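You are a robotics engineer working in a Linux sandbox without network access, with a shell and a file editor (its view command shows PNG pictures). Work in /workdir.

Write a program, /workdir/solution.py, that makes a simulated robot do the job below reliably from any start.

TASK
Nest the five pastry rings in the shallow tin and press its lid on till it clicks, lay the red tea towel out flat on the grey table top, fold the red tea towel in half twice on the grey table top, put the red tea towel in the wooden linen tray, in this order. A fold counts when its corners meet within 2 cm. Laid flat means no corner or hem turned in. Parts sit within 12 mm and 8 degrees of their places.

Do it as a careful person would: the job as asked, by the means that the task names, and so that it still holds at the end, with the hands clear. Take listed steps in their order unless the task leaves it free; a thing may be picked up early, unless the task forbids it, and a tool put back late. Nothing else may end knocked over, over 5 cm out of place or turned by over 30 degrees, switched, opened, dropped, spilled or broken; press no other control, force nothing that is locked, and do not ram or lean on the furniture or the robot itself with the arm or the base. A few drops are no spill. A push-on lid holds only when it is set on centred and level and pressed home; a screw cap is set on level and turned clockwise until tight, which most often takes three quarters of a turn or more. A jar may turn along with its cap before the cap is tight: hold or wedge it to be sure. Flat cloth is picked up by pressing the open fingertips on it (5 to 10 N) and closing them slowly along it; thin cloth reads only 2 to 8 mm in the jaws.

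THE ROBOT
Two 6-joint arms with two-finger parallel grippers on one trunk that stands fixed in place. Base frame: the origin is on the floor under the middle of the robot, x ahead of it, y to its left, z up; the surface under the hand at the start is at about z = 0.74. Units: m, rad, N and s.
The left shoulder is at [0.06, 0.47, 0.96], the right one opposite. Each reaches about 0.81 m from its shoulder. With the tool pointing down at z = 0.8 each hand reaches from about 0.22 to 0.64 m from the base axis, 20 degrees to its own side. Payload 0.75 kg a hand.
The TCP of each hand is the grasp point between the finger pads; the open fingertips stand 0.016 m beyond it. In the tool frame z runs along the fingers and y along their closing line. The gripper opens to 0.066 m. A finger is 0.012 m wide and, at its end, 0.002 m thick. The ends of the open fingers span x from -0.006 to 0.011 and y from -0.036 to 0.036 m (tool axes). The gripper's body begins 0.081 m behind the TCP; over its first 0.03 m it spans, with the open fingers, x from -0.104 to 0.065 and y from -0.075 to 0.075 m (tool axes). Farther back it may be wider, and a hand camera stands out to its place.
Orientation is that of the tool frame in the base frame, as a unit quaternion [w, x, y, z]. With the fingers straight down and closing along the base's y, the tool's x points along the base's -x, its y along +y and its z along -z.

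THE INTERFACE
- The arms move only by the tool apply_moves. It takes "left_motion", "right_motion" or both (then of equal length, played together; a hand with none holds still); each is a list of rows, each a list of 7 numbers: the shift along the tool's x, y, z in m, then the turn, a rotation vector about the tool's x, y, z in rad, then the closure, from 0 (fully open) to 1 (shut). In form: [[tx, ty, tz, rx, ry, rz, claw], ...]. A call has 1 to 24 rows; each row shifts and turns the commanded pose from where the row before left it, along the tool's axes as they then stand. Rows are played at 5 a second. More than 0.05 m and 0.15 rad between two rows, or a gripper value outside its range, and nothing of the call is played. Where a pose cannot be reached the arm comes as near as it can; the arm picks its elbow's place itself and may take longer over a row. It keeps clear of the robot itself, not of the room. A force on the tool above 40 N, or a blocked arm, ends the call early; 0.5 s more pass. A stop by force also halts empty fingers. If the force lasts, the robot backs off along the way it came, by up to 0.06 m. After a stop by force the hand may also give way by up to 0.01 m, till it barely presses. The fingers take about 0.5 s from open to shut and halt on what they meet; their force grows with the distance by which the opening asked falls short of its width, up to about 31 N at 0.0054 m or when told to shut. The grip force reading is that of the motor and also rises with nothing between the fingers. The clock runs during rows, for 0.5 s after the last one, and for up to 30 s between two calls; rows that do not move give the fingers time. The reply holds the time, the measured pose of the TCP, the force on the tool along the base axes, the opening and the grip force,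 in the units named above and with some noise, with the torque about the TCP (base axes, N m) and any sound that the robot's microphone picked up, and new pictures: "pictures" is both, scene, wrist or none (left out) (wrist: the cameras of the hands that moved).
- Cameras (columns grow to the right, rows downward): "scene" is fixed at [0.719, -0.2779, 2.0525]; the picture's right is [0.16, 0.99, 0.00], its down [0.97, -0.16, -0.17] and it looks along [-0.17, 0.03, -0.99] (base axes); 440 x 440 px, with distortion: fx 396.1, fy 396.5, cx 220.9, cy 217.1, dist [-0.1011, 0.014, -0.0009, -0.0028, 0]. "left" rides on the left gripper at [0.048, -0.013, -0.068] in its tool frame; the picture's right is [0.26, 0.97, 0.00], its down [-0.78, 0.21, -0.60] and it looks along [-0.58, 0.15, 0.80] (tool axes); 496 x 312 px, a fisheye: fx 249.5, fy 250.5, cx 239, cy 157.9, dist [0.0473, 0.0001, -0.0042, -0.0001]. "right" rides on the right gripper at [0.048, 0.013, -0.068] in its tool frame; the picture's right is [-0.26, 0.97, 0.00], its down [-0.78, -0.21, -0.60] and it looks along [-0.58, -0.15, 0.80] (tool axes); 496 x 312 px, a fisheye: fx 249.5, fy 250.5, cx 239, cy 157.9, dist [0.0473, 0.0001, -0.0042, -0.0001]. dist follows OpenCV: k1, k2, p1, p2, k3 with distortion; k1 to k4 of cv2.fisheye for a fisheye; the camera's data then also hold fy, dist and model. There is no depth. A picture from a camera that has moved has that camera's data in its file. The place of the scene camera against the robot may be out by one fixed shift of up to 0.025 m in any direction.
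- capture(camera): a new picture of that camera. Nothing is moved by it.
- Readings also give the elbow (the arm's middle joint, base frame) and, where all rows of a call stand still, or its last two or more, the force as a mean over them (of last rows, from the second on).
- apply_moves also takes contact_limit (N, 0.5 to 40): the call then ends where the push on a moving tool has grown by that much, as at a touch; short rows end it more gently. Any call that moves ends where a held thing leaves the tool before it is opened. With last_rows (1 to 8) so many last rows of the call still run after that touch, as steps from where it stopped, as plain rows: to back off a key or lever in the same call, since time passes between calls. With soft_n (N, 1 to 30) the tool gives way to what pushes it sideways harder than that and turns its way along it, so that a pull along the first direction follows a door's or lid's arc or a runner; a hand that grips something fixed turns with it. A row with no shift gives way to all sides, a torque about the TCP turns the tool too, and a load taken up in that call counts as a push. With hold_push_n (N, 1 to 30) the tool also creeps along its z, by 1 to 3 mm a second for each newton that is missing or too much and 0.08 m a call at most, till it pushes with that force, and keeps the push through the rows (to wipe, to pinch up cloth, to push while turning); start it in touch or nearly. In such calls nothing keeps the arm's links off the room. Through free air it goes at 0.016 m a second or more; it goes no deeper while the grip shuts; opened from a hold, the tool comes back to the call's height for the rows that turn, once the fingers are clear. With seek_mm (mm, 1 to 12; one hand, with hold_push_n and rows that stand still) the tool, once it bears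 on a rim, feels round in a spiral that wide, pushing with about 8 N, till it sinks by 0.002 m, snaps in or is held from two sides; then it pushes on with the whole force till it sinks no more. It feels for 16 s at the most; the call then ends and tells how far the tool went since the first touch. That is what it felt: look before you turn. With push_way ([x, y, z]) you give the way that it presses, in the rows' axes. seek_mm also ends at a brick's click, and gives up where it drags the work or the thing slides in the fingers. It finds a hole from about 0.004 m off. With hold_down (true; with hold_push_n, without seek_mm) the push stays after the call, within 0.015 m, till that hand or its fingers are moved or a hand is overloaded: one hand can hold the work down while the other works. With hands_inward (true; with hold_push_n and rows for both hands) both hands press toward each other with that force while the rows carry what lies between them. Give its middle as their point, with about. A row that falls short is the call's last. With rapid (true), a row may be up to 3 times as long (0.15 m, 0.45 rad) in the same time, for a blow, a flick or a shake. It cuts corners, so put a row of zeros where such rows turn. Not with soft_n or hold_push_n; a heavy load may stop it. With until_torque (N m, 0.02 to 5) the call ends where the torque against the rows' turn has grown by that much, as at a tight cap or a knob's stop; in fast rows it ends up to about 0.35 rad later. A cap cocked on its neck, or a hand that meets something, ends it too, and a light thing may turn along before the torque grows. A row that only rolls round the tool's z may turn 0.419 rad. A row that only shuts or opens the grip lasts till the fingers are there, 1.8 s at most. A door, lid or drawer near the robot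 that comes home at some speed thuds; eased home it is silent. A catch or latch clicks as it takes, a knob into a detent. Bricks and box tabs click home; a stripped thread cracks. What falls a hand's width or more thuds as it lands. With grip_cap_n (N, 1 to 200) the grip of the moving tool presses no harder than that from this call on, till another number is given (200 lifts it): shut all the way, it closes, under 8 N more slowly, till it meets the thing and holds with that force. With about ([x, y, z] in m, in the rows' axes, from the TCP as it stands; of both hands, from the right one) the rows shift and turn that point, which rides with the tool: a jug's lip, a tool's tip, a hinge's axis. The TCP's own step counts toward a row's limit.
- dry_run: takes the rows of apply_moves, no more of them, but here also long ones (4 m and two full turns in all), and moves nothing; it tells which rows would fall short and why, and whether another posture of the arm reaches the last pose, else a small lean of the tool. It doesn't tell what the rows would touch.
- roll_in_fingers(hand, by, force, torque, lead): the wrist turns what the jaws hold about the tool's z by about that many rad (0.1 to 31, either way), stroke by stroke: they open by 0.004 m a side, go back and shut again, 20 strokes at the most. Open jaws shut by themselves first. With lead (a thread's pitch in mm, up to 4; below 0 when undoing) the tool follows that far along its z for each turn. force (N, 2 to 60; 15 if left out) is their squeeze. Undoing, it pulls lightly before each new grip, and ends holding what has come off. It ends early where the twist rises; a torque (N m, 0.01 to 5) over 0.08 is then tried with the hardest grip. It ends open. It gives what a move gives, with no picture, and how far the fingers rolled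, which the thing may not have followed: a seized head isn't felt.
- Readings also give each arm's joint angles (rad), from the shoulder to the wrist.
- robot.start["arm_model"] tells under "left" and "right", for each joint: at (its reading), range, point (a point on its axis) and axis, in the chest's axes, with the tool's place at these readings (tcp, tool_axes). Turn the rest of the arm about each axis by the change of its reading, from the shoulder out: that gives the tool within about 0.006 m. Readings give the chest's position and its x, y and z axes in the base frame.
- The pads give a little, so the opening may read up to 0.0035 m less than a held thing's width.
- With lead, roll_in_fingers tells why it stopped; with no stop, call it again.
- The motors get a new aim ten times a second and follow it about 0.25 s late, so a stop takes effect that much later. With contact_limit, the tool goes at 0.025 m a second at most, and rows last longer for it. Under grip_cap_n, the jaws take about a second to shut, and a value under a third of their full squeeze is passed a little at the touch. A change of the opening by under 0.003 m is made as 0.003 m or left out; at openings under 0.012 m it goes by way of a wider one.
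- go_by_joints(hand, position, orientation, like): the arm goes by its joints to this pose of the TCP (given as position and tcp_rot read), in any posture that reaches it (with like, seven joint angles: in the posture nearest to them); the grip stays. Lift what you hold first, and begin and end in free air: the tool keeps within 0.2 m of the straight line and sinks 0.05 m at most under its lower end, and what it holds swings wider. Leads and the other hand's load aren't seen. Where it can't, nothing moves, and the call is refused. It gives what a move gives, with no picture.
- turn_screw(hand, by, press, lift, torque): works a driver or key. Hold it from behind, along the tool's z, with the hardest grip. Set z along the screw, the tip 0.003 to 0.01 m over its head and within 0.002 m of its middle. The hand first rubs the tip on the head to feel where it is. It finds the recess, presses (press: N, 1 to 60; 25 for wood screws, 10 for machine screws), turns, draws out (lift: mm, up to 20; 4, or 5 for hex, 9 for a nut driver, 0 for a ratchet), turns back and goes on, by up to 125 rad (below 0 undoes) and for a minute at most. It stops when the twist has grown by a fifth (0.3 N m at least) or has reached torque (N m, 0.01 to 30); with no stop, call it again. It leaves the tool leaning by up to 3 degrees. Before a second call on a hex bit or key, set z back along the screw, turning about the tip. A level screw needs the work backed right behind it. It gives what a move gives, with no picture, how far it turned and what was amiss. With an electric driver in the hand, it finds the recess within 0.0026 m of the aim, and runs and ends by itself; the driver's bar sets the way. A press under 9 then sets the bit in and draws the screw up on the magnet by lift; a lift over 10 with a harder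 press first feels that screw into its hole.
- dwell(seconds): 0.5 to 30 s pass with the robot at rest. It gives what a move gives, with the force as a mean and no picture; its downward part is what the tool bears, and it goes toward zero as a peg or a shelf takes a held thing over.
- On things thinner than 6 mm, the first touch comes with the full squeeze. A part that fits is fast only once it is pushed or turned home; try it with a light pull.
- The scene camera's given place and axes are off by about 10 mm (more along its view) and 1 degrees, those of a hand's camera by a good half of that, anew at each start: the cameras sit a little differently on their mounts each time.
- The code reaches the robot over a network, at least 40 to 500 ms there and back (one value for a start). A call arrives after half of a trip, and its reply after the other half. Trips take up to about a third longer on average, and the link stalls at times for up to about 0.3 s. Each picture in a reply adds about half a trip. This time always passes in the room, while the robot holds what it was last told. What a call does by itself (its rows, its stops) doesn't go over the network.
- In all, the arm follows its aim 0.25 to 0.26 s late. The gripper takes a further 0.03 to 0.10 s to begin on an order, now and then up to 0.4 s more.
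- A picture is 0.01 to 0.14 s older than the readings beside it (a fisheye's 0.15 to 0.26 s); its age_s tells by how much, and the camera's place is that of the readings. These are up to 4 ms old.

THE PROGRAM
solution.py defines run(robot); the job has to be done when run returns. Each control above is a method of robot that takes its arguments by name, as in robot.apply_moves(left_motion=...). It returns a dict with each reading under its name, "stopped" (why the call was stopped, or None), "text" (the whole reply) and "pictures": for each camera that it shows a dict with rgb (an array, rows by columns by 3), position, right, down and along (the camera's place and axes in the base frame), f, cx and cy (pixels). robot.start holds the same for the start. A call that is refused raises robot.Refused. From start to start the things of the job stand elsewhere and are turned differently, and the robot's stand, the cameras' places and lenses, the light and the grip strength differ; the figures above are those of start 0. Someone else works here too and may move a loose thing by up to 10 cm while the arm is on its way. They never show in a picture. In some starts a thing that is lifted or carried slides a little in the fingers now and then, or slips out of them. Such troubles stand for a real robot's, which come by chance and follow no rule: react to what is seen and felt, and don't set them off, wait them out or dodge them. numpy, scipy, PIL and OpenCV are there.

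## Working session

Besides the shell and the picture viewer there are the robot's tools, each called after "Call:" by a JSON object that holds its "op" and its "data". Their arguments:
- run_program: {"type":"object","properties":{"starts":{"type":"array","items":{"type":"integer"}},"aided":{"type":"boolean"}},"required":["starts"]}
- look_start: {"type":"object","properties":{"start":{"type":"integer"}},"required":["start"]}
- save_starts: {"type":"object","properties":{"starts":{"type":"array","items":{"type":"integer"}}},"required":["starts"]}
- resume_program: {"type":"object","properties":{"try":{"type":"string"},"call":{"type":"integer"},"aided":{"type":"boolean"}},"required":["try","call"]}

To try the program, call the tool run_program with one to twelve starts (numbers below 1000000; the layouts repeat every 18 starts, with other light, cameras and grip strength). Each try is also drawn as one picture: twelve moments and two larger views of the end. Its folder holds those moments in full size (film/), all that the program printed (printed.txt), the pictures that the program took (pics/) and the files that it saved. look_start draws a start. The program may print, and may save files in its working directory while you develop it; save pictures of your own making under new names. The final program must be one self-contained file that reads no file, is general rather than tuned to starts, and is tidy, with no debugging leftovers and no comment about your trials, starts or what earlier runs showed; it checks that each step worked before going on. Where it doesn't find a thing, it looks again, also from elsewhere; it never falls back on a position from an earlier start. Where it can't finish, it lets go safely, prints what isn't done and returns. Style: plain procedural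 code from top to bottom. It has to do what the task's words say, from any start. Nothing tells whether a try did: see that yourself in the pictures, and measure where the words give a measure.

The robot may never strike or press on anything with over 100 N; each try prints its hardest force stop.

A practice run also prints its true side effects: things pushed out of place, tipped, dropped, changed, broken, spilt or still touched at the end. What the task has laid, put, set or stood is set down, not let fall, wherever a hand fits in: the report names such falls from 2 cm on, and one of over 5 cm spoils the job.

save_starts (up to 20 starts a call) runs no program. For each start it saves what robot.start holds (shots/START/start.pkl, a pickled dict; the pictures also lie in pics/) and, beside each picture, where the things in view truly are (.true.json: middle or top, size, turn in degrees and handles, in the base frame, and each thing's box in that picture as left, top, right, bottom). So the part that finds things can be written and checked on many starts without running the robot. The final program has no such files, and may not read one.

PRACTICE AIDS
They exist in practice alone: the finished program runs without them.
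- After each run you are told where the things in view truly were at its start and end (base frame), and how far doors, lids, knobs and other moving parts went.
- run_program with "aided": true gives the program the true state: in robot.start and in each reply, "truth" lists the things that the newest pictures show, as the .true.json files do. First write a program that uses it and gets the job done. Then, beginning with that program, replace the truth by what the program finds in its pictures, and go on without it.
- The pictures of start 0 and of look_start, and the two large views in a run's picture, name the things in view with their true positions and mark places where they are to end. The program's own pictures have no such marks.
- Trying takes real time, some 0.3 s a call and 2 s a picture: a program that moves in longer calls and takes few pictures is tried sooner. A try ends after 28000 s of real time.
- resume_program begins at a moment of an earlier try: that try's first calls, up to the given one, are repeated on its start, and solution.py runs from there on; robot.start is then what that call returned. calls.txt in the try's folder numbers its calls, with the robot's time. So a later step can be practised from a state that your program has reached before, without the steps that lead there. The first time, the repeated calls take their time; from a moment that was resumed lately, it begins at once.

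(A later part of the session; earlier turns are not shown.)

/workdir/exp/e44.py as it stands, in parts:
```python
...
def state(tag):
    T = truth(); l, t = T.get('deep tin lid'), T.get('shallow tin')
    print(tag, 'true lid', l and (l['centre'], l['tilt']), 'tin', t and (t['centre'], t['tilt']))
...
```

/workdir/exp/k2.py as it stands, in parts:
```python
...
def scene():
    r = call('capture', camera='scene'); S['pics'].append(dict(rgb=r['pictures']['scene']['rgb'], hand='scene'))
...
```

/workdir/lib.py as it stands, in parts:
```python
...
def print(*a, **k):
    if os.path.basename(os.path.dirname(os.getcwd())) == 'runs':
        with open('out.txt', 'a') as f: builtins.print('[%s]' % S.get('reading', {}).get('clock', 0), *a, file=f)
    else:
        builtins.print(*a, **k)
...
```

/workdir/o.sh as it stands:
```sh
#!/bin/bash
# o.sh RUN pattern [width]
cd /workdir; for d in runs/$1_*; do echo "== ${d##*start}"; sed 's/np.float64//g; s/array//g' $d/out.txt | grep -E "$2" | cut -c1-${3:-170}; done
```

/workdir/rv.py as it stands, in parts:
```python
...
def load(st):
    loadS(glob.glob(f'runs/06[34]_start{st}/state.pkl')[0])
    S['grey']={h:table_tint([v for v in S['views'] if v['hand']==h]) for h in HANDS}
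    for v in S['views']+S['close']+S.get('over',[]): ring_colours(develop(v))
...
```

```bash
cd /workdir && ./o.sh 118 'flat\?|FOLD1|turned|STACK|Error|short|far corners|down |opened|combed|patted' 200 | head -230
```

```text
== 38
[144.8] flat? [[0.223, 0.018], [0.255, -0.342], [0.717, -0.341], [0.734, 0.008]] sides [0.361 0.462 0.35  0.511] filled [1. 1. 1. 1.] area 0.99 scores [0.93 0.74 0.96 0.94]
[230.6] flat? [[0.215, -0.014], [0.244, -0.379], [0.704, -0.393], [0.711, -0.037]] sides [0.366 0.461 0.356 0.497] filled [1.   0.66 1.   1.  ] area 0.99 scores [0.93 0.71 0.93 0.97]
[242.1] a move fell short: ["row 4 (row 4: the arm would meet the robot's body; short by 0.005 m and 0.0 rad)"]
[327.3] flat? [[0.227, 0.033], [0.221, -0.328], [0.676, -0.381], [0.715, -0.021]] sides [0.361 0.458 0.363 0.491] filled [1. 1. 1. 1.] area 0.98 scores [0.92 0.68 0.95 0.97]
[327.3] Error Traceback (most recent call last):
== 40
[149.8] flat? [[0.235, 0.058], [0.235, -0.291], [0.74, -0.295], [0.737, 0.051]] sides [0.349 0.505 0.346 0.502] filled [1. 1. 1. 1.] area 0.98 scores [0.94 0.92 0.87 0.94]
[186.6] far corners {'left': (0.032, [543, 62, 743], [4, 4, 0], -132), 'right': (0.055, [553, -289, 743], [11, 8, 0], 141)}
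[198.5] down left z -2 off [-1, -1] below 0.106 [7, 0] above 0.084 [35, 20] -9 miss [9, 13]
[198.5] down right z 5 off [-1, 1] below 0.092 [8, 1] above 0.089 [34, -36] 9 miss [10, 3]
[198.5] down A-D [-42, -26, 8] B-C [-49, 39, 18] C [562, -294, 743] D [546, 49, 741] top 0.777 open 0.48 spread 343
[198.5] MARK down 198.5
[209.4] down left z -1 off [-1, 0] below 0.112 [5, -6] above 0.090 [20, 25] 3 miss [15, -11]
[209.4] down right z 4 off [-1, 2] below 0.113 [8, 3] above 0.087 [35, -33] 12 miss [3, -5]
[209.4] down A-D [-34, -14, 8] B-C [-45, 44, 19] C [564, -292, 742] D [545, 50, 741] top 0.774 open 0.49 spread 343
[209.4] MARK down 209.4
[221.5] down left z -1 off [1, -1] below 0.132 [-8, -8] above 0.090 [19, 25] -6 miss [-12, -2]
[221.5] down right z 4 off [0, 0] below 0.123 [8, -2] above 0.083 [34, -37] 9 miss [3, -3]
[221.5] down A-D [-23, -24, 9] B-C [-45, 46, 17] C [565, -296, 743] D [549, 48, 741] top 0.772 open 0.48 spread 344
[221.5] MARK down 221.5
[231.6] down left z 0 off [0, 0] below 0.086 [8, -4] above 0.108 [28, 22] -12 miss [9, 6]
[231.6] down right z -2 off [-2, 1] below 0.166 [8, -5] above 0.082 [37, -36] 9 miss [0, -5]
[231.6] down A-D [-36, -28, 9] B-C [-45, 45, 13] C [565, -297, 742] D [548, 53, 741] top 0.771 open 0.48 spread 350
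[231.6] MARK down 231.6
[234.1] opened A-D [-37, -29, 13] B-C [-40, 47, 19] C [563, -299, 742] D [541, 49, 741] top 0.773 open 0.47 spread 349
[240.4] combed A-D [-17, -14, 39] B-C [-2, 53, 9] C [565, -300, 742] D [548, 50, 741] top 0.78 open 0.48 spread 350
[244.9] patted A-D [-14, -12, 37] B-C [-14, 54, 27] C [568, -301, 742] D [548, 50, 741] top 0.779 open 0.48 spread 352
[246.7] FOLD1 A-D [-27, -13, 35] B-C [-19, 55, 33] C [567, -300, 742] D [548, 50, 741] top 0.78 open 0.48 spread 351
[288.9] turned A-D [-23, 49, 17] B-C [-4, 70, 6] C [288, -277, 743] D [620, -160, 741] top 0.771 open 0.48 spread 352
[310.4] turned A-D [-15, 52, 16] B-C [11, 73, 6] C [275, -229, 743] D [623, -178, 741] top 0.771 open 0.49 spread 352
[310.4] MARK turned 310.4
[346.1] far corners {'right': (0.144, [486, -191, 743], [12, 9, 0], 148)}
[356.2] down right z 4 off [-2, 0] below 0.139 [-4, -3] above 0.188 [62, -35] -9 miss [-24, 7]
[356.2] down A-D [-1, 56, 4] B-C [18, 25, -2] C [437, -171, 771] D [477, -200, 742] top 0.776 open 0.23 spread 64
[356.2] MARK down 356.2
[367.4] down right z 4 off [-2, 0] below 0.156 [-7, -8] above 0.185 [39, -35] -12 miss [22, -5]
[367.4] down A-D [-1, 53, 6] B-C [11, 24, -7] C [411, -164, 771] D [458, -192, 741] top 0.774 open 0.23 spread 67
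[367.4] MARK down 367.4
[377.3] down right z 3 off [-1, 0] below 0.147 [-6, -8] above 0.191 [62, -35] -9 miss [-20, 0]
[377.3] down A-D [-1, 53, 3] B-C [15, 35, -3] C [431, -169, 771] D [476, -193, 741] top 0.774 open 0.23 spread 71
[377.3] MARK down 377.3
[387.0] down right z 4 off [-2, -1] below 0.197 [-8, -8] above 0.179 [62, -35] -9 miss [0, 0]
[387.0] down A-D [-1, 52, 10] B-C [13, 26, -5] C [409, -169, 771] D [464, -192, 741] top 0.775 open 0.24 spread 69
[387.0] MARK down 387.0
[389.2] opened A-D [-1, 54, 10] B-C [24, 39, 3] C [406, -171, 769] D [464, -193, 741] top 0.775 open 0.24 spread 76
[394.8] combed A-D [-2, 53, 3] B-C [18, 41, -12] C [455, -179, 757] D [466, -186, 741] top 0.772 open 0.25 spread 53
[399.9] patted A-D [-1, 53, 6] B-C [17, 40, 6] C [456, -179, 742] D [465, -187, 741] top 0.768 open 0.25 spread 53
[401.7] Error  # dev
    if S['reading']['clock'] > S.get('limit', 1e9): raise RuntimeError('time limit')
RuntimeError: time limit
== 41
[137.1] flat? [[0.245, 0.076], [0.251, -0.271], [0.762, -0.266], [0.761, 0.086]] sides [0.347 0.511 0.352 0.516] filled [1. 1. 1. 1.] area 1.01 scores [0.93 0.91 0.94 0.95]
[174.5] far corners {'left': (0.039, [549, 96, 743], [10, 10, 0], -131), 'right': (0.059, [571, -255, 743], [23, 10, 0], 142)}
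[184.1] down left z 4 off [0, 0] below 0.082 [5, 0] above 0.133 [43, 26] -12 miss [-4, 7]
[184.1] down right z 3 off [1, 1] below 0.083 [4, -1] above 0.075 [29, -28] 9 miss [10, -6]
[184.1] down A-D [-30, -36, 5] B-C [-39, 35, 12] C [568, -252, 743] D [543, 98, 741] top 0.765 open 0.51 spread 351
[184.1] MARK down 184.1
[195.5] down left z 4 off [0, -1] below 0.128 [-8, 3] above 0.171 [48, 27] -3 miss [-16, 2]
[195.5] down right z 3 off [0, 0] below 0.087 [3, -1] above 0.070 [27, -23] 6 miss [4, -5]
[195.5] down A-D [-24, -31, 5] B-C [-30, 29, 11] C [566, -252, 743] D [531, 100, 741] top 0.762 open 0.51 spread 354
[195.5] MARK down 195.5
[206.8] down left z 3 off [-1, -1] below 0.092 [-8, 3] above 0.157 [19, 23] 0 miss [31, 6]
[206.8] down right z 3 off [-2, 2] below 0.089 [2, 0] above 0.089 [26, -21] 3 miss [4, -4]
[206.8] down A-D [-41, -33, 4] B-C [-31, 25, 12] C [566, -251, 743] D [532, 101, 741] top 0.766 open 0.51 spread 354
[206.8] MARK down 206.8
[219.1] down left z 4 off [-1, -2] below 0.099 [-8, -2] above 0.108 [37, 30] 6 miss [-17, -11]
[219.1] down right z 3 off [0, 1] below 0.091 [2, 0] above 0.114 [29, -27] -12 miss [1, 3]
[219.1] down A-D [-19, -26, 5] B-C [-30, 25, 11] C [566, -251, 743] D [538, 100, 741] top 0.763 open 0.51 spread 352
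[219.1] MARK down 219.1
[221.6] opened A-D [-19, -24, 10] B-C [-20, 17, 12] C [557, -253, 747] D [539, 92, 744] top 0.759 open 0.51 spread 345
[228.1] combed A-D [4, 1, 10] B-C [1, 9, 1] C [564, -248, 743] D [541, 97, 741] top 0.759 open 0.52 spread 347
[233.0] patted A-D [4, 3, -1] B-C [1, 7, 4] C [564, -245, 740] D [541, 97, 741] top 0.759 open 0.52 spread 346
[234.7] FOLD1 A-D [5, 1, 10] B-C [3, 9, -1] C [562, -247, 745] D [541, 98, 741] top 0.759 open 0.52 spread 346
[276.2] turned A-D [1, -5, 10] B-C [9, 1, 0] C [297, -220, 744] D [628, -121, 741] top 0.759 open 0.52 spread 346
[276.2] MARK turned 276.2
[351.4] far corners {'right': (0.045, [510, -200, 743], [15, -26, 0], 139)}
[361.8] down right z 5 off [-1, 0] below 0.114 [-4, -6] above 0.215 [42, -25] -12 miss [-3, -3]
[361.8] down A-D [-2, -9, 6] B-C [-9, -12, 18] C [459, -173, 757] D [494, -190, 741] top 0.78 open 0.25 spread 56
[361.8] MARK down 361.8
[373.9] down right z 4 off [-1, 0] below 0.117 [-8, -8] above 0.199 [42, -25] -12 miss [-1, -1]
[373.9] down A-D [-2, -9, 6] B-C [-9, -12, 18] C [453, -177, 757] D [489, -192, 741] top 0.782 open 0.26 spread 56
[373.9] MARK down 373.9
[376.0] opened A-D [-2, -8, 6] B-C [4, -14, -16] C [470, -186, 766] D [481, -187, 741] top 0.774 open 0.25 spread 27
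[382.1] combed A-D [1, -9, 1] B-C [0, 1, -2] C [487, -185, 749] D [487, -169, 741] top 0.775 open 0.26 spread 18
[388.7] patted A-D [1, -8, 1] B-C [1, 0, -1] C [490, -179, 749] D [490, -164, 741] top 0.771 open 0.25 spread 17
[390.6] STACK FOLD2 A,B,C from D [[2, -9, 2], [1, -16, 6], [0, -16, 8]] spread 18 xy 16
== 42
[135.4] flat? [[0.259, 0.05], [0.251, -0.298], [0.772, -0.314], [0.747, 0.049]] sides [0.348 0.521 0.363 0.488] filled [1. 1. 1. 1.] area 1.02 scores [0.87 0.92 0.91 0.88]
[174.0] far corners {'left': (0.069, [550, 40, 743], [9, -13, 0], -136), 'right': (0.042, [551, -309, 743], [9, -9, 0], 137)}
[181.9] down left z 10 off [2, 1] below 0.107 [-1, -1] above 0.135 [52, 21] 3 miss [-19, 9]
[181.9] down right z 8 off [2, 0] below 0.087 [-1, 1] above 0.078 [39, -31] 9 miss [-6, -1]
[181.9] down A-D [-10, -25, -13] B-C [-25, 36, 13] C [541, -306, 747] D [524, 33, 764] top 0.771 open 0.51 spread 340
[181.9] MARK down 181.9
[190.9] down left z 8 off [2, -2] below 0.106 [-4, 8] above 0.100 [27, 20] -3 miss [23, 9]
[190.9] down right z 7 off [2, 3] below 0.083 [-1, 0] above 0.080 [40, -29] 6 miss [-3, -6]
[190.9] down A-D [-31, -18, -15] B-C [-32, 40, 15] C [541, -308, 745] D [525, 35, 764] top 0.768 open 0.5 spread 344
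[190.9] MARK down 190.9
[201.5] down left z 9 off [-3, -7] below 0.112 [-6, 4] above 0.189 [52, 22] 3 miss [-22, -1]
[201.5] down right z 7 off [-1, 3] below 0.083 [-1, -2] above 0.116 [42, -32] -6 miss [2, -4]
[201.5] down A-D [-11, -13, -16] B-C [-37, 39, 17] C [541, -309, 743] D [523, 34, 765] top 0.768 open 0.5 spread 344
[201.5] MARK down 201.5
[213.8] down left z 8 off [1, -1] below 0.103 [-7, 6] above 0.079 [28, 18] -6 miss [24, 5]
[213.8] down right z 7 off [0, 1] below 0.083 [-2, 0] above 0.098 [41, -30] 0 miss [2, -6]
[213.8] down A-D [-32, -15, -16] B-C [-38, 39, 16] C [541, -307, 743] D [521, 37, 764] top 0.766 open 0.5 spread 345
[213.8] MARK down 213.8
[216.2] opened A-D [-33, -17, -6] B-C [-19, 16, 12] C [539, -308, 743] D [523, 32, 762] top 0.762 open 0.49 spread 341
[222.1] combed A-D [-14, 1, -2] B-C [-12, 19, 11] C [543, -294, 743] D [538, 52, 759] top 0.762 open 0.51 spread 348
[225.3] patted A-D [-16, 1, -1] B-C [-12, 16, 14] C [544, -290, 741] D [542, 55, 750] top 0.765 open 0.51 spread 347
[227.1] FOLD1 A-D [-14, 0, 0] B-C [-12, 18, 12] C [543, -293, 743] D [537, 53, 758] top 0.763 open 0.51 spread 347
[263.2] turned A-D [-9, 9, 2] B-C [14, 17, 12] C [317, -250, 742] D [638, -110, 757] top 0.778 open 0.46 spread 351
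[263.2] MARK turned 263.2
[296.9] far corners {'right': (0.146, [520, -182, 743], [19, 9, 0], 165)}
[306.9] down right z 8 off [0, 2] below 0.134 [-1, -8] above 0.141 [16, -34] 12 miss [26, 4]
[306.9] down A-D [-9, 8, 5] B-C [-2, -12, 4] C [471, -155, 757] D [503, -194, 754] top 0.779 open 0.25 spread 51
[306.9] MARK down 306.9
[319.1] down right z 9 off [0, 0] below 0.134 [6, -8] above 0.154 [17, -31] 12 miss [6, -3]
[319.1] down A-D [-4, 8, 5] B-C [-4, -12, 2] C [498, -150, 758] D [513, -193, 744] top 0.775 open 0.25 spread 48
[319.1] MARK down 319.1
[327.7] down right z 10 off [1, 0] below 0.156 [8, -8] above 0.149 [17, -31] 12 miss [1, -2]
[327.7] down A-D [-2, 7, 3] B-C [-4, -12, 3] C [505, -151, 759] D [514, -193, 744] top 0.776 open 0.25 spread 45
[327.7] MARK down 327.7
[329.7] opened A-D [-2, 6, 0] B-C [13, -17, -16] C [516, -154, 764] D [511, -187, 744] top 0.776 open 0.26 spread 39
[335.5] combed A-D [0, 6, 4] B-C [-10, 3, -5] C [539, -175, 746] D [513, -193, 744] top 0.777 open 0.27 spread 32
[339.7] patted A-D [0, 6, 0] B-C [-9, 2, 0] C [536, -173, 740] D [513, -193, 741] top 0.776 open 0.27 spread 30
[341.5] STACK FOLD2 A,B,C from D [[0, 6, 3], [14, 22, -3], [24, 17, 3]] spread 30 xy 29
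== 43
[148.5] flat? [[0.245, 0.023], [0.255, -0.328], [0.77, -0.314], [0.745, -0.005]] sides [0.351 0.516 0.31  0.501] filled [1.   1.   0.75 1.  ] area 0.97 scores [0.93 0.93 0.8  0.95]
[219.7] flat? [[0.227, 0.021], [0.259, -0.326], [0.732, -0.331], [0.686, 0.029]] sides [0.349 0.473 0.363 0.459] filled [1. 1. 1. 1.] area 0.94 scores [0.9  0.87 0.86 0.95]
[255.3] a move fell short: stopped in row 6 (left hand): the held thing left the tool; the commanded pose is now the measured one
[292.6] a move fell short: stopped in row 6 (right hand): the held thing left the tool; the commanded pose is now the measured one
[338.3] a move fell short: stopped in row 6 (right hand): the force on the tool passed its limit at 40 N (the readings are from after the stop); the commanded pose is now the measured one
[342.1] Error solution.py", line 2180, in run
== 44
[160.7] flat? [[0.247, 0.085], [0.253, -0.265], [0.764, -0.262], [0.761, 0.092]] sides [0.35  0.511 0.354 0.514] filled [1. 1. 1. 1.] area 1.02 scores [0.93 0.87 0.94 0.93]
[202.2] far corners {'left': (0.047, [543, 84, 743], [3, -6, 0], -127), 'right': (0.042, [560, -272, 743], [8, -15, 0], 137)}
[214.3] down left z 4 off [0, -2] below 0.110 [-3, -4] above 0.187 [57, 35] 12 miss [-26, -4]
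[214.3] down right z 4 off [-1, 1] below 0.089 [-1, 0] above 0.083 [38, -33] 3 miss [-1, 0]
[214.3] down A-D [-24, -37, 7] B-C [-36, 35, 18] C [551, -269, 741] D [528, 84, 741] top 0.764 open 0.51 spread 354
[214.3] MARK down 214.3
[229.3] down left z 3 off [0, 0] below 0.128 [-8, -4] above 0.102 [29, 59] -12 miss [28, -25]
[229.3] down right z 3 off [0, -1] below 0.084 [2, 3] above 0.080 [37, -32] 6 miss [6, 0]
[229.3] down A-D [-40, -41, 6] B-C [-42, 34, 17] C [553, -266, 741] D [514, 85, 741] top 0.774 open 0.5 spread 353
[229.3] MARK down 229.3
[244.7] down left z 4 off [1, 0] below 0.086 [4, -4] above 0.111 [46, 52] -3 miss [-3, 6]
[244.7] down right z 3 off [1, -1] below 0.081 [3, -4] above 0.080 [36, -33] 6 miss [2, -7]
[244.7] down A-D [-35, -58, 7] B-C [-37, 41, 17] C [553, -272, 741] D [534, 79, 741] top 0.763 open 0.51 spread 352
[244.7] MARK down 244.7
[256.9] down left z 3 off [0, 0] below 0.072 [0, -1] above 0.096 [11, 46] -3 miss [34, 7]
[256.9] down right z 3 off [0, 1] below 0.085 [3, -3] above 0.083 [37, -32] 6 miss [2, -1]
[256.9] down A-D [-39, -52, 7] B-C [-37, 35, 17] C [553, -272, 741] D [533, 80, 741] top 0.763 open 0.51 spread 353
[256.9] MARK down 256.9
[260.6] opened A-D [-13, -47, 16] B-C [-19, 18, 16] C [547, -266, 741] D [523, 77, 741] top 0.765 open 0.5 spread 344
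[268.1] combed A-D [0, -24, 16] B-C [-8, 5, 1] C [551, -274, 741] D [530, 80, 741] top 0.76 open 0.52 spread 355
[274.6] patted A-D [2, -18, 8] B-C [-8, 5, 1] C [555, -274, 741] D [529, 80, 741] top 0.76 open 0.51 spread 355
[276.9] FOLD1 A-D [1, -24, 15] B-C [-5, -1, 7] C [556, -271, 741] D [528, 81, 741] top 0.76 open 0.51 spread 354
[321.0] turned A-D [-23, -6, 15] B-C [-2, 5, 7] C [289, -229, 741] D [622, -121, 741] top 0.76 open 0.52 spread 351
[321.0] MARK turned 321.0
[404.6] far corners {'right': (0.082, [499, -189, 743], [10, -7, 0], 146)}
[404.6] Error                                                                     ~~~~~^^^^^^^^^^^^^
    if S['reading']['clock'] > S.get('limit', 1e9): raise RuntimeError('time limit')
RuntimeError: time limit
== 46
[145.4] flat? [[0.247, 0.022], [0.247, -0.328], [0.76, -0.335], [0.763, 0.018]] sides [0.35  0.513 0.353 0.516] filled [1. 1. 1. 1.] area 1.02 scores [0.93 0.91 0.93 0.93]
[169.5] a move fell short: stopped in row 6 (right hand): the held thing left the tool; the commanded pose is now the measured one
[215.7] far corners {'left': (0.039, [536, 47, 743], [-8, 27, 0], -130), 'right': (0.063, [550, -306, 743], [10, 17, 0], 140)}
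[226.5] down left z 5 off [-2, -2] below 0.067 [6, 0] above 0.095 [17, 44] 3 miss [27, -10]
[226.5] down right z 5 off [-3, 0] below 0.082 [0, 0] above 0.112 [40, -31] 0 miss [-2, -2]
[226.5] down A-D [-41, -35, 17] B-C [-38, 32, 12] C [545, -304, 745] D [535, 49, 741] top 0.778 open 0.5 spread 353
[226.5] MARK down 226.5
[236.8] down left z 6 off [1, 0] below 0.245 [8, 8] above 0.126 [56, 45] 6 miss [-34, 7]
[236.8] down right z 3 off [0, -2] below 0.084 [-2, -2] above 0.124 [40, -31] 0 miss [-1, -4]
[236.8] down A-D [-31, -40, 18] B-C [-36, 33, 10] C [540, -305, 746] D [549, 46, 741] top 0.779 open 0.5 spread 351
[236.8] MARK down 236.8
[248.0] down left z 5 off [0, -3] below 0.145 [8, 8] above 0.175 [60, 39] 12 miss [-4, 7]
[248.0] down right z 3 off [0, 1] below 0.084 [-2, -2] above 0.116 [40, -30] 0 miss [1, -2]
[248.0] down A-D [-67, -35, 17] B-C [-39, 31, 11] C [541, -306, 745] D [551, 46, 741] top 0.777 open 0.51 spread 352
[248.0] MARK down 248.0
[257.5] down left z 4 off [-1, -3] below 0.145 [8, 8] above 0.112 [58, 41] 9 miss [5, 0]
[257.5] down right z 4 off [0, 3] below 0.082 [-4, -1] above 0.111 [40, -30] 0 miss [1, -4]
[257.5] down A-D [-73, -29, 16] B-C [-40, 35, 12] C [540, -306, 744] D [550, 45, 741] top 0.774 open 0.51 spread 351
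[257.5] MARK down 257.5
[259.7] opened A-D [-44, -21, 27] B-C [-18, 11, 10] C [536, -306, 744] D [549, 42, 741] top 0.768 open 0.51 spread 348
[265.7] combed A-D [-30, -2, 10] B-C [-5, 12, 0] C [538, -303, 744] D [552, 46, 741] top 0.76 open 0.5 spread 349
[271.3] patted A-D [-29, -2, 8] B-C [-11, 12, 3] C [539, -300, 740] D [551, 45, 741] top 0.761 open 0.5 spread 345
[273.1] FOLD1 A-D [-29, -1, 8] B-C [-5, 11, 0] C [537, -302, 744] D [550, 47, 741] top 0.76 open 0.5 spread 349
[312.3] turned A-D [-10, 27, 8] B-C [12, 8, 1] C [295, -276, 743] D [637, -197, 741] top 0.763 open 0.5 spread 351
[312.3] MARK turned 312.3
[346.2] far corners {'right': (0.156, [523, -205, 743], [40, 31, 0], 160)}
[357.9] down right z 6 off [0, 1] below 0.144 [-8, -1] above 0.165 [52, -48] 6 miss [-18, 22]
[357.9] down A-D [-1, 25, 4] B-C [-4, -8, 7] C [475, -178, 769] D [481, -238, 741] top 0.776 open 0.24 spread 66
[357.9] MARK down 357.9
[367.7] down right z 6 off [-1, 1] below 0.141 [-8, -8] above 0.174 [51, -48] 6 miss [2, -8]
[367.7] down A-D [-1, 25, 5] B-C [-4, -8, 7] C [456, -154, 770] D [466, -218, 741] top 0.777 open 0.23 spread 71
[367.7] MARK down 367.7
[378.8] down right z 6 off [0, 0] below 0.146 [-8, -8] above 0.164 [52, -48] 6 miss [-1, 0]
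[378.8] down A-D [-1, 25, 5] B-C [-3, -8, 7] C [458, -162, 769] D [467, -224, 741] top 0.776 open 0.23 spread 69
[378.8] MARK down 378.8
[380.8] opened A-D [0, 24, 3] B-C [7, -14, -20] C [480, -174, 767] D [459, -221, 741] top 0.773 open 0.25 spread 58
[386.2] combed A-D [2, 24, 4] B-C [-8, -2, -2] C [511, -174, 751] D [465, -214, 741] top 0.766 open 0.26 spread 62
[390.8] patted A-D [2, 23, 2] B-C [-5, -3, -1] C [510, -173, 743] D [465, -213, 741] top 0.767 open 0.26 spread 60
[392.4] STACK FOLD2 A,B,C from D [[1, 23, 4], [39, 35, 5], [45, 39, 5]] spread 60 xy 60
== 47
[143.3] flat? [[0.239, 0.042], [0.239, -0.305], [0.751, -0.312], [0.751, 0.038]] sides [0.348 0.512 0.35  0.512] filled [1. 1. 1. 1.] area 1.01 scores [0.94 0.91 0.93 0.94]
[183.4] far corners {'left': (0.036, [551, 50, 743], [11, 0, 0], -131), 'right': (0.047, [558, -300, 743], [6, 1, 0], 139)}
[195.2] down left z 3 off [-1, -2] below 0.097 [-8, 4] above 0.177 [56, 35] 9 miss [-28, 4]
[195.2] down right z 2 off [0, -2] below 0.087 [6, -1] above 0.109 [37, -30] 3 miss [6, -1]
[195.2] down A-D [-22, -39, 7] B-C [-34, 35, -2] C [551, -299, 744] D [530, 54, 741] top 0.768 open 0.5 spread 354
[195.2] MARK down 195.2
[207.6] down left z 2 off [1, -2] below 0.074 [-4, 4] above 0.140 [35, 55] -12 miss [26, -19]
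[207.6] down right z 1 off [-1, 1] below 0.084 [4, -2] above 0.115 [37, -28] 3 miss [3, -4]
[207.6] down A-D [-58, -33, 6] B-C [-30, 35, -3] C [548, -300, 745] D [536, 51, 741] top 0.77 open 0.51 spread 351
[207.6] MARK down 207.6
[218.8] down left z 3 off [1, 0] below 0.083 [-4, -1] above 0.160 [59, 36] 12 miss [-22, 14]
[218.8] down right z 2 off [1, -2] below 0.089 [5, -6] above 0.083 [36, -34] 3 miss [3, 3]
[218.8] down A-D [-31, -50, 7] B-C [-31, 35, -3] C [550, -304, 745] D [535, 49, 741] top 0.768 open 0.51 spread 353
[218.8] MARK down 218.8
[228.5] down left z 3 off [0, 0] below 0.068 [-4, -1] above 0.139 [35, 19] -6 miss [26, 15]
[228.5] down right z 2 off [-1, 0] below 0.090 [2, -5] above 0.099 [37, -29] 3 miss [-2, -2]
[228.5] down A-D [-56, -35, 7] B-C [-26, 36, -3] C [547, -304, 745] D [536, 49, 741] top 0.768 open 0.51 spread 353
[228.5] MARK down 228.5
[231.1] opened A-D [-51, -44, 19] B-C [-26, 36, -4] C [547, -303, 746] D [529, 48, 741] top 0.767 open 0.51 spread 351
[236.7] combed A-D [-31, -6, 10] B-C [0, 3, 1] C [550, -300, 741] D [534, 50, 741] top 0.763 open 0.52 spread 350
[242.0] patted A-D [-30, -4, 0] B-C [4, 7, 1] C [548, -301, 740] D [533, 51, 741] top 0.763 open 0.52 spread 352
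[244.0] FOLD1 A-D [-30, -5, 10] B-C [5, 5, 2] C [548, -300, 743] D [533, 51, 741] top 0.764 open 0.52 spread 351
[282.6] turned A-D [-21, 21, 9] B-C [7, -1, 2] C [362, -298, 743] D [649, -94, 741] top 0.772 open 0.5 spread 352
[305.9] turned A-D [-11, 28, 9] B-C [6, -3, 2] C [285, -253, 743] D [626, -179, 741] top 0.764 open 0.51 spread 349
[305.9] MARK turned 305.9
[356.0] far corners {'right': (0.162, [498, -213, 743], [16, 0, 0], 139)}
[366.4] down right z 5 off [-2, 3] below 0.129 [4, -8] above 0.156 [63, -33] -9 miss [-15, -1]
```

```bash
cd /workdir && ./o.sh 117 'half|tips from|released |RESULT|over A-D|scraped ' 200 | head -120; grep -n "def comb" -A22 src_ctx16/*.py exp/*.py | head -80
```

```text
== 37
[95.5] scraped True [('left', 0.0021, 33.2), ('right', 0.0024, 33.6)]
[171.3] scraped True [('left', 0.0021, 33.3), ('right', 0.0021, 33.1)]
[171.3] scraped 1 A-D [-477, -36, 33] B-C [-476, 38, 36] C [753, -286, 743] D [750, 65, 741] top 0.787 open 0.97 spread 575
[171.3] MARK scraped 1 171.3
[175.2] half 0.14130771174131815 {'left': 0.04720321609239702, 'right': 0.04773499581775539}
[183.8] over A-D [-33, -30, 28] B-C [-29, 40, 38] C [545, -299, 743] D [535, 51, 741] top 0.787 open 0.51 spread 350
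[183.8] tips from corners [-32, -33, 24] [-28, 35, 29]
[188.2] released 1 A-D [2, -6, 11] B-C [-9, 21, 10] C [545, -298, 745] D [535, 53, 741] top 0.76 open 0.51 spread 351
[188.2] released [2, -6, 11] [-8, 21, 10]
[200.6] RESULT A-D [2, -4, 11] B-C [1, 10, 2] from tips [32, 32, -13] [30, -24, -26] AB 338
[247.6] scraped True [('left', 0.0027, 33.3), ('right', 0.0027, 24.5)]
[247.6] scraped 2 A-D [-11, -10, 38] B-C [11, 1, 2] C [243, -253, 744] D [543, -148, 766] top 0.804 open 0.48 spread 319
[258.5] over A-D [-3, -31, 26] B-C [11, 1, 2] C [344, -221, 744] D [355, -174, 765] top 0.791 open 0.26 spread 53
[262.5] released A-D [-17, -32, -17] B-C [12, 0, -1] C [344, -221, 744] D [341, -184, 758] top 0.775 open 0.27 spread 43
[262.5] STACK released A,B,C from D [[12, 0, -1], [-20, 5, -3], [-3, 37, 14]] tips [7, 8, 91] spread 43
[262.5] MARK released 262.5
== 40
[100.0] scraped True [('left', 0.002, 32.7), ('right', 0.0023, 32.7)]
[193.5] scraped True [('left', 0.002, 32.9), ('right', 0.002, 33.1)]
[193.5] scraped 1 A-D [-465, -22, 24] B-C [-458, 49, 41] C [733, -313, 741] D [736, 40, 744] top 0.788 open 0.95 spread 569
[193.5] MARK scraped 1 193.5
[197.5] half 0.14379821475603816 {'left': 0.044017636036223814, 'right': 0.04596778054251213}
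[206.6] over A-D [-26, -40, 35] B-C [-29, 21, 43] C [539, -314, 741] D [535, 37, 744] top 0.796 open 0.5 spread 351
[206.6] tips from corners [-28, -34, 25] [-28, 33, 29]
[211.2] released 1 A-D [18, -20, 12] B-C [-11, 8, 20] C [539, -314, 741] D [535, 38, 741] top 0.761 open 0.51 spread 352
[211.2] released [18, -20, 12] [-11, 8, 20]
[226.6] RESULT A-D [19, -20, 12] B-C [-6, 5, 11] from tips [46, 16, -16] [21, -28, -18] AB 330
[269.1] scraped False [('left', 0.0101, 0.0), ('right', 0.0109, 0.1)]
[304.5] scraped True [('left', 0.0023, 33.2), ('right', 0.0031, 32.9)]
[304.5] scraped 2 A-D [-29, -11, 22] B-C [3, 7, 11] C [252, -257, 741] D [560, -168, 763] top 0.802 open 0.47 spread 321
[316.5] over A-D [5, -36, 3] B-C [3, 7, 11] C [376, -249, 741] D [387, -189, 781] top 0.804 open 0.23 spread 73
[321.8] released A-D [12, -39, -18] B-C [3, 7, 11] C [376, -249, 741] D [341, -200, 759] top 0.785 open 0.24 spread 63
[321.8] STACK released A,B,C from D [[3, 7, 11], [-23, 10, 0], [-35, 49, 18]] tips [9, 4, 96] spread 63
[321.8] MARK released 321.8
== 41
[95.9] scraped True [('left', 0.002, 32.7), ('right', 0.0022, 32.9)]
[174.2] scraped True [('left', 0.002, 33.2), ('right', 0.0022, 32.1)]
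[174.2] scraped 1 A-D [-477, -40, 23] B-C [-477, 23, 35] C [757, -268, 745] D [749, 82, 746] top 0.783 open 0.97 spread 576
[174.2] MARK scraped 1 174.2
[178.2] half 0.1465745248994352 {'left': 0.04485394462576163, 'right': 0.0463410554978339}
[187.4] over A-D [-31, -29, 24] B-C [-32, 30, 39] C [561, -265, 745] D [545, 84, 744] top 0.786 open 0.51 spread 349
[187.4] tips from corners [-31, -28, 21] [-28, 28, 26]
[192.0] released 1 A-D [-1, -6, 14] B-C [-15, 16, 9] C [560, -265, 746] D [546, 85, 741] top 0.759 open 0.52 spread 350
[192.0] released [-1, -6, 14] [-14, 17, 9]
[206.7] RESULT A-D [1, -3, 9] B-C [-10, 10, 5] from tips [32, 27, -15] [16, -19, -21] AB 340
[256.7] scraped True [('left', 0.0027, 32.3), ('right', 0.0025, 33.2)]
[256.7] scraped 2 A-D [-8, -7, 34] B-C [11, 12, 6] C [239, -251, 744] D [540, -152, 769] top 0.803 open 0.47 spread 318
[268.3] over A-D [-5, -28, 23] B-C [10, 12, 5] C [350, -229, 745] D [361, -176, 767] top 0.79 open 0.26 spread 58
[272.9] released A-D [-18, -29, -20] B-C [10, 12, 5] C [350, -229, 745] D [346, -190, 763] top 0.778 open 0.28 spread 43
[272.9] STACK released A,B,C from D [[10, 12, 5], [-22, 10, -2], [-4, 39, 18]] tips [8, 14, 91] spread 43
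[272.9] MARK released 272.9
== 42
[94.3] scraped True [('left', 0.002, 33.6), ('right', 0.0024, 32.7)]
[172.1] scraped True [('left', 0.002, 32.9), ('right', 0.0017, 32.8)]
[172.1] scraped 1 A-D [-475, -15, 17] B-C [-469, 55, 38] C [749, -314, 745] D [758, 37, 747] top 0.79 open 0.97 spread 575
[172.1] MARK scraped 1 172.1
[176.2] half 0.14283050680116383 {'left': 0.0454412384814255, 'right': 0.04878098964819736}
[185.3] over A-D [-31, -30, 21] B-C [-24, 28, 34] C [541, -320, 745] D [540, 30, 746] top 0.787 open 0.51 spread 350
[185.3] tips from corners [-29, -32, 21] [-29, 33, 28]
[190.9] released 1 A-D [4, -11, 14] B-C [-9, 16, 13] C [541, -320, 746] D [540, 31, 741] top 0.759 open 0.51 spread 351
[190.9] released [4, -11, 14] [-9, 16, 13]
[205.0] RESULT A-D [5, -8, 12] B-C [2, 4, 2] from tips [34, 26, -14] [31, -29, -25] AB 340
[252.0] scraped True [('left', 0.0024, 32.9), ('right', 0.0017, 33.1)]
[252.0] scraped 2 A-D [-35, -6, 55] B-C [5, 4, 4] C [272, -278, 744] D [592, -157, 744] top 0.799 open 0.49 spread 342
[263.8] over A-D [-135, -131, 34] B-C [4, 4, 4] C [367, -246, 744] D [512, -90, 750] top 0.792 open 0.29 spread 213
[268.8] released A-D [-159, -148, 1] B-C [5, 2, 1] C [367, -246, 744] D [514, -89, 748] top 0.777 open 0.29 spread 217
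[268.8] STACK released A,B,C from D [[5, 2, 1], [-12, 9, 5], [147, 157, 4]] tips [15, 10, 95] spread 217
[268.8] MARK released 268.8
== 43
[97.1] scraped True [('left', 0.0019, 33.5), ('right', 0.0023, 33.1)]
[172.5] scraped True [('left', 0.0021, 33.6), ('right', 0.0019, 33.0)]
[172.5] scraped 1 A-D [-475, -15, 32] B-C [-467, 50, 40] C [741, -330, 743] D [748, 20, 741] top 0.786 open 0.97 spread 576
[172.5] MARK scraped 1 172.5
[176.8] half 0.14379817432593944 {'left': 0.04650223888870781, 'right': 0.04910511017778056}
[186.3] over A-D [-30, -40, 31] B-C [-38, 23, 36] C [539, -350, 743] D [542, 0, 741] top 0.791 open 0.51 spread 350
[186.3] tips from corners [-28, -35, 28] [-33, 31, 25]
[191.1] released 1 A-D [12, -29, 17] B-C [-18, 4, 12] C [539, -350, 743] D [542, 1, 741] top 0.759 open 0.52 spread 351
[191.1] released [12, -29, 17] [-18, 4, 12]
[204.0] RESULT A-D [17, -19, 8] B-C [-8, -9, 4] from tips [40, 25, -20] [28, -36, -20] AB 345
== 44
[107.2] scraped True [('left', 0.0021, 32.9), ('right', 0.0019, 33.1)]
[179.3] scraped True [('left', 0.0021, 33.3), ('right', 0.0018, 33.2)]
[265.0] scraped True [('left', 0.0021, 33.2), ('right', 0.0018, 32.7)]
[265.0] scraped 1 A-D [-475, -19, 30] B-C [-474, 48, 25] C [740, -287, 745] D [744, 64, 741] top 0.791 open 0.97 spread 577
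[265.0] MARK scraped 1 265.0
[269.5] half 0.1450014929531224 {'left': 0.04729336692844497, 'right': 0.04649227862551575}
[281.3] over A-D [-32, -31, 29] B-C [-35, 33, 23] C [543, -288, 744] D [532, 63, 741] top 0.785 open 0.5 spread 351
[281.3] tips from corners [-29, -31, 26] [-30, 30, 23]
[288.0] released 1 A-D [5, -9, 11] B-C [-30, 28, 7] C [543, -288, 745] D [532, 63, 741] top 0.761 open 0.5 spread 351
[288.0] released [5, -9, 11] [-29, 29, 7]
[304.5] RESULT A-D [4, -9, 11] B-C [-28, 30, 8] from tips [33, 24, -15] [1, -1, -15] AB 317
== 46
[97.6] scraped True [('left', 0.002, 33.3), ('right', 0.0026, 33.0)]
[194.2] scraped True [('left', 0.002, 32.9), ('right', 0.0026, 33.4)]
[283.1] scraped True [('left', 0.002, 33.0), ('right', 0.0019, 32.5)]
== 47
[96.3] scraped True [('left', 0.002, 33.2), ('right', 0.0022, 32.4)]
[175.3] scraped True [('left', 0.002, 33.0), ('right', 0.002, 32.9)]
[175.3] scraped 1 A-D [-455, -62, 27] B-C [-479, 3, 29] C [758, -293, 746] D [719, 57, 742] top 0.782 open 0.95 spread 572
[175.3] MARK scraped 1 175.3
[179.3] half 0.14499188031664517 {'left': 0.044634762332849576, 'right': 0.04465506464300389}
[188.7] over A-D [-35, -31, 24] B-C [-34, 28, 34] C [557, -307, 746] D [540, 41, 741] top 0.782 open 0.51 spread 348
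[188.7] tips from corners [-31, -29, 18] [-26, 29, 21]
[193.8] released 1 A-D [-7, -9, 16] B-C [-19, 17, 9] C [557, -307, 746] D [540, 42, 741] top 0.76 open 0.51 spread 349
[193.8] released [-7, -9, 16] [-18, 18, 9]
[207.6] RESULT A-D [-5, -7, 12] B-C [-17, 17, 8] from tips [24, 25, -6] [11, -12, -12] AB 328
[253.6] scraped True [('left', 0.0025, 32.9), ('right', 0.003, 32.1)]
[253.6] scraped 2 A-D [-8, -5, 36] B-C [15, 21, 9] C [234, -262, 746] D [533, -169, 762] top 0.798 open 0.48 spread 314
[265.6] over A-D [-12, -38, 22] B-C [15, 20, 9] C [324, -239, 746] D [346, -174, 771] top 0.793 open 0.26 spread 73
[270.3] released A-D [-7, -26, -33] B-C [15, 21, 9] C [324, -239, 746] D [314, -195, 774] top 0.78 open 0.27 spread 53
[270.3] STACK released A,B,C from D [[15, 21, 9], [-17, 18, -5], [-10, 44, 28]] tips [14, 18, 91] spread 53
[270.3] MARK released 270.3
== 48
[101.7] scraped True [('left', 0.0023, 22.5), ('right', 0.0027, 22.1)]
[182.2] scraped True [('left', 0.0023, 22.0), ('right', 0.0023, 21.6)]
[182.2] scraped 1 A-D [-475, -37, 38] B-C [-468, 30, 37] C [746, -315, 745] D [744, 35, 741] top 0.791 open 0.97 spread 572
[182.2] MARK scraped 1 182.2
[186.5] half 0.14419682307433773 {'left': 0.047323717748128234, 'right': 0.04763138584724047}
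[196.9] over A-D [-23, -36, 41] B-C [-27, 18, 37] C [555, -302, 745] D [539, 48, 741] top 0.798 open 0.5 spread 350
exp/k2.py:112:def comb(h, corner, inward, height=0.014, start=0.055, end=0.012, force=4):
exp/k2.py-113-    way = [pinching_pose(h, at_height(corner + d * level(inward), TABLE + z), inward, -90 * SIDE[h] * -1) for d, z in ((start, height), (end, height), (end, 0.006))]
exp/k2.py-114-    fly(h, (way[0][0] + 0.04 * UP, way[0][1]), 0.81, claw=1)
exp/k2.py-115-    settle(h, *way[0], within=0.002, tries=2)
exp/k2.py-116-    stack('before comb')
exp/k2.py-117-    travel({h: [way[1]]}, speed=0.06)
exp/k2.py-118-    stack('combed')
exp/k2.py-119-    if force: bear_down({h: way[2]}, force); stack('pressed')
exp/k2.py-120-    travel({h: [(tool(h)[0] + 0.05 * UP, tool(h)[1])]})
exp/k2.py-121-    stack('lifted')
exp/k2.py-122-def pat(h, base, inward, path=((0.006, 0.028), (0.026, 0.004)), force=4):
exp/k2.py-123-    way = [pinching_pose(h, at_height(base - d * level(inward), TABLE + z), inward, 90 * SIDE[h]) for d, z in path]
exp/k2.py-124-    fly(h, (way[0][0] + 0.02 * UP, way[0][1]), 0.8, claw=1)
exp/k2.py-125-    settle(h, *way[0], within=0.002, tries=1)
exp/k2.py-126-    travel({h: way[1:]}, speed=0.05); pairs('down')
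exp/k2.py-127-    bear_down({h: way[-1]}, force); pairs('pressed')
exp/k2.py-128-    travel({h: [(tool(h)[0] + 0.05 * UP, tool(h)[1])]})
exp/k2.py-129-    return pairs('lifted')
exp/k2.py-130-def spin(middle, goal, turn):
exp/k2.py-131-    way = [reaching('right', at_height(middle + t * (goal - middle), CLOTH_TOP), (t - 0.5) * turn + 10) for t in np.linspace(0, 1, 9)]
exp/k2.py-132-    inward = {'right': way[0][1][:, 1]}
exp/k2.py-133-    set_fingers({'right': way[0]}, inward, JAW, 6)
exp/k2.py-134-    p0, R0 = S['command']['right']; q0, Q0 = forward('right', joints_for('right', *way[0]))
--
exp/m2.py:167:def comb(ears, heights={'left': 0.022, 'right': 0.013}, start=0.055, end=0.014, force=4):
exp/m2.py-168-    ways = {h: [pinching_pose(h, at_height(corner + d * level(inward), TABLE + z), inward, 90 * SIDE[h]) for d, z in ((start, heights[h]), (end, heights[h]), (end, 0.006))] for h, (corner, inward) in ears.items()}
exp/m2.py-169-    fly_both({h: (way[0][0] + 0.03 * UP, way[0][1]) for h, way in ways.items()}, 0.81, claw=1)
exp/m2.py-170-    settle_both({h: way[0] for h, way in ways.items()}, within=0.002)
exp/m2.py-171-    travel({h: [way[1]] for h, way in ways.items()}, speed=0.06)
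exp/m2.py-172-    bear_down({h: way[2] for h, way in ways.items()}, force); stack('pressed')
exp/m2.py-173-    travel({h: [(tool(h)[0] + 0.05 * UP, tool(h)[1])] for h in ways})
exp/m2.py-174-def find_stack(guess, spine, tag='stack'):
exp/m2.py-175-    views = table_views([(*guess[:2], 20)], 0.3); keep(tag, views)
exp/m2.py-176-    outline = towel_outline(chart(views, guess - 0.2, guess + 0.2, TABLE + 0.008, 0.002))
exp/m2.py-177-    (x, y), size, angle = cv2.minAreaRect((1000 * outline[:, :2]).astype(np.float32))
exp/m2.py-178-    quarter = round((spine - angle) / 90)
exp/m2.py-179-    size = np.array(size)[::-1 if quarter % 2 else 1] / 1000
exp/m2.py-180-    print('stack', round(x), round(y), size, angle + 90 * quarter)
exp/m2.py-181-    return np.array([x / 1000, y / 1000, CLOTH_TOP]), angle + 90 * quarter, size
exp/m2.py-182-def neaten():
exp/m2.py-183-    comb({'right': S['ears']['right']})
exp/m2.py-184-    corner, inward = S['ears']['right']
exp/m2.py-185-    print('fold 2 seen', seen(see_corners({'right': (at_height(corner, CLOTH_TOP), inward, 0)}, 'fold 2')))
exp/m2.py-186-    stack('FOLD2'); mark('fold 2')
exp/m2.py-187-def face_tray():
exp/m2.py-188-    corner, inward = S['ears']['right']; ahead = inward - 45
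exp/m2.py-189-    rest_hand('left')
```

```bash
cd /workdir && grep -n "def grip_corners" -A32 src_ctx16/*.py | head -70; python3 - <<'E'
import json,glob
f=sorted(glob.glob('/workdir/shots/0/pics/*scene.true.json'))[0]
d=json.load(open(f))
for t in d['things']:
    if 'towel' in t['name'] or 'tray' in t['name']: print(t)
print({k:v for k,v in d.items() if k!='things'})
E
```

```text
{'name': 'red tea towel', 'centre': [0.387, -0.171, 0.757], 'corners': [[0.265, -0.097, 0.77], [0.3, -0.291, 0.741], [0.528, -0.259, 0.755], [0.511, -0.104, 0.741]], 'top_z': 0.796, 'own_corners': [[0.265, -0.097, 0.77], [0.3, -0.291, 0.741], [0.528, -0.259, 0.755], [0.511, -0.104, 0.741]], 'lies_open': 0.25, 'box': [197, 143, 265, 228]}
{'name': 'linen tray', 'top': [0.399, -0.49, 0.746], 'size': [0.248, 0.328], 'yaw': -100.0}
{'name': 'wooden linen tray', 'centre': [0.399, -0.49, 0.757], 'size': [0.26, 0.34, 0.035], 'yaw': -100.0, 'tilt': 0, 'foot_top_z': [0.74, 0.775], 'box': [100, 151, 183, 253]}
{'time_s': 0.0}
```

```bash
cd /workdir && cat pc.py pt.py o.sh; ./o.sh 117 'tips from|released \[|RESULT|over A-D' 200 | sed -n '/== 48/,$p'
```

```text
import sys,glob,pickle
from lib import *
from viz import *
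# pc.py cols size 'tag:hand:corner,..' RUN... : rectified crops round a true corner, with the true corners marked
cols=int(sys.argv[1]); size=float(sys.argv[2]); ims=[]; step=size*2/330
for r in sys.argv[4:]:
  for d in sorted(glob.glob('runs/%s*'%r)):
    st=pickle.load(open(d+'/state.pkl','rb')); P=st['pics']
    for t in sys.argv[3].split(','):
        tag,hand,k=t.split(':'); m=[p for p in P if p.get('tag')==tag and p['hand'].startswith(hand)]
        if not m: ims.append(np.zeros((330,330,3),np.uint8)); continue
        v=m[-1]; pr=min(st['pairs'],key=lambda q:abs(q[1]-v['clock'])); c=pr[2]; o=c['ABCD'.index(k)]; mid=o+0.55*size*unit(at_height(c.mean(0)-o,0)+1e-9)*(norm(c.mean(0)-o)>0.05)
        G=plane(mid-size,mid+size-1e-9,0.745,step)[:330,:330]; im=np.ascontiguousarray(sample(v['rgb'],project(v,G))[::-1,::-1,::-1])
        for n,q in zip('ABCD',c):
            q=on_plane(v,project(v,q),0.745); px=tuple(int(x) for x in (329-((q[:2]-G[0,0,:2])/step))[::-1])
            cv2.circle(im,px,2,(255,255,0),-1); cv2.putText(im,n,(px[0]+3,px[1]-3),0,0.4,(255,255,0),1)
        ims.append(text(im,'%s %s'%(d[5:].replace('_start','/'),t)))
grid(ims,cols)
import sys,glob,pickle
from viz import *
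# pt.py cols scale 'tag[:hand],tag..' RUN...   (turned upright, last of each tag and hand)
cols=int(sys.argv[1]); sc=float(sys.argv[2]); ims=[]
for r in sys.argv[4:]:
  for d in sorted(glob.glob('runs/%s*'%r)):
    P=pickle.load(open(d+'/state.pkl','rb'))['pics']
    for t in sys.argv[3].split(','):
        tag,_,hand=t.partition(':'); m=[p for p in P if p.get('tag')==tag and p['hand'].startswith(hand)]
        im=m[-1]['rgb'][:312,:,::-1] if m else np.zeros((312,496,3),np.uint8)
        ims.append(text(cv2.resize(np.ascontiguousarray(im[::-1,::-1]),None,fx=sc,fy=sc,interpolation=cv2.INTER_AREA if sc<1 else cv2.INTER_CUBIC),'%s %s'%(d[5:].replace('_start','/'),t)))
grid(ims,cols)
#!/bin/bash
# o.sh RUN pattern [width]
cd /workdir; for d in runs/$1_*; do echo "== ${d##*start}"; sed 's/np.float64//g; s/array//g' $d/out.txt | grep -E "$2" | cut -c1-${3:-170}; done
== 48
[196.9] over A-D [-23, -36, 41] B-C [-27, 18, 37] C [555, -302, 745] D [539, 48, 741] top 0.798 open 0.5 spread 350
[196.9] tips from corners [-29, -32, 30] [-29, 31, 25]
[202.2] released [10, -19, 15] [-16, 11, 14]
[216.6] RESULT A-D [11, -16, 11] B-C [-12, 5, 10] from tips [39, 19, -19] [18, -27, -15] AB 334
== 49
[326.1] over A-D [-25, -21, 26] B-C [-25, 35, 38] C [554, -301, 741] D [552, 51, 741] top 0.786 open 0.51 spread 352
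[326.1] tips from corners [-29, -24, 18] [-31, 30, 25]
[330.8] released [12, -2, 8] [2, 23, 14]
```

```bash
cd /workdir && python3 - <<'E'
import pickle,glob
S=pickle.load(open('runs/117_start40/state.pkl','rb'))
print([(p['tag'],p['hand'],p['clock']) for p in S['pics']])
print([(p[0],p[1]) for p in S['pairs']])
E
ls -d runs/117* runs/118*
```

```text
[('corner', 'right', 46.3), ('corner', 'left', 64.4), ('flatten', 'left', 75.3), ('flatten', 'right', 75.3), ('corner', 'left', 122.1), ('corner', 'right', 122.1), ('grip 1', 'left', 152.3), ('grip 1', 'right', 152.3), ('grip 1', 'left', 166.6), ('grip 1', 'right', 166.6), ('drawn in', 'left', 197.5), ('drawn in', 'right', 197.5), ('hover 1', 'left', 202.4), ('hover 1', 'right', 202.4), ('over 1', 'left', 206.6), ('over 1', 'right', 206.6), ('fold 1', 'left', 230.0), ('fold 1', 'right', 230.0), ('grip 2', 'left', 247.9), ('grip 2', 'right', 247.9), ('grip 2', 'left', 278.2), ('grip 2', 'right', 278.2), ('drawn out', 'left', 307.5), ('drawn out', 'right', 307.5), ('hover 2', 'left', 312.7), ('hover 2', 'right', 312.7), ('fold 2', 'right', 340.4)]
[('flatten', 75.3), ('grip 1', 152.3), ('grip 1', 166.6), ('scraped 1', 193.5), ('drawn in', 197.5), ('hover 1', 202.4), ('over', 206.6), ('released 1', 211.2), ('pressed', 224.8), ('FOLD1', 226.6), ('fold 1', 230.0), ('turned', 244.9), ('grip 2', 247.9), ('grip 2', 278.2), ('scraped 2', 304.5), ('drawn out', 307.5), ('before flip', 307.5), ('hover 2', 312.7), ('over', 316.5), ('released', 321.8), ('pressed', 335.4)]
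runs/117_start37
runs/117_start40
runs/117_start41
runs/117_start42
runs/117_start43
runs/117_start44
runs/117_start46
runs/117_start47
runs/117_start48
runs/117_start49
runs/118_start38
runs/118_start40
runs/118_start41
runs/118_start42
runs/118_start43
runs/118_start44
runs/118_start46
runs/118_start47
runs/118_start48
runs/118_start49
```

```bash
cd /workdir && python3 pt.py 3 1.0 'drawn in:left,over 1:left,fold 1:left' 117_start37 117_start41 117_start42 117_start40 117_start43 117_start48
```

```text
(no output)
```

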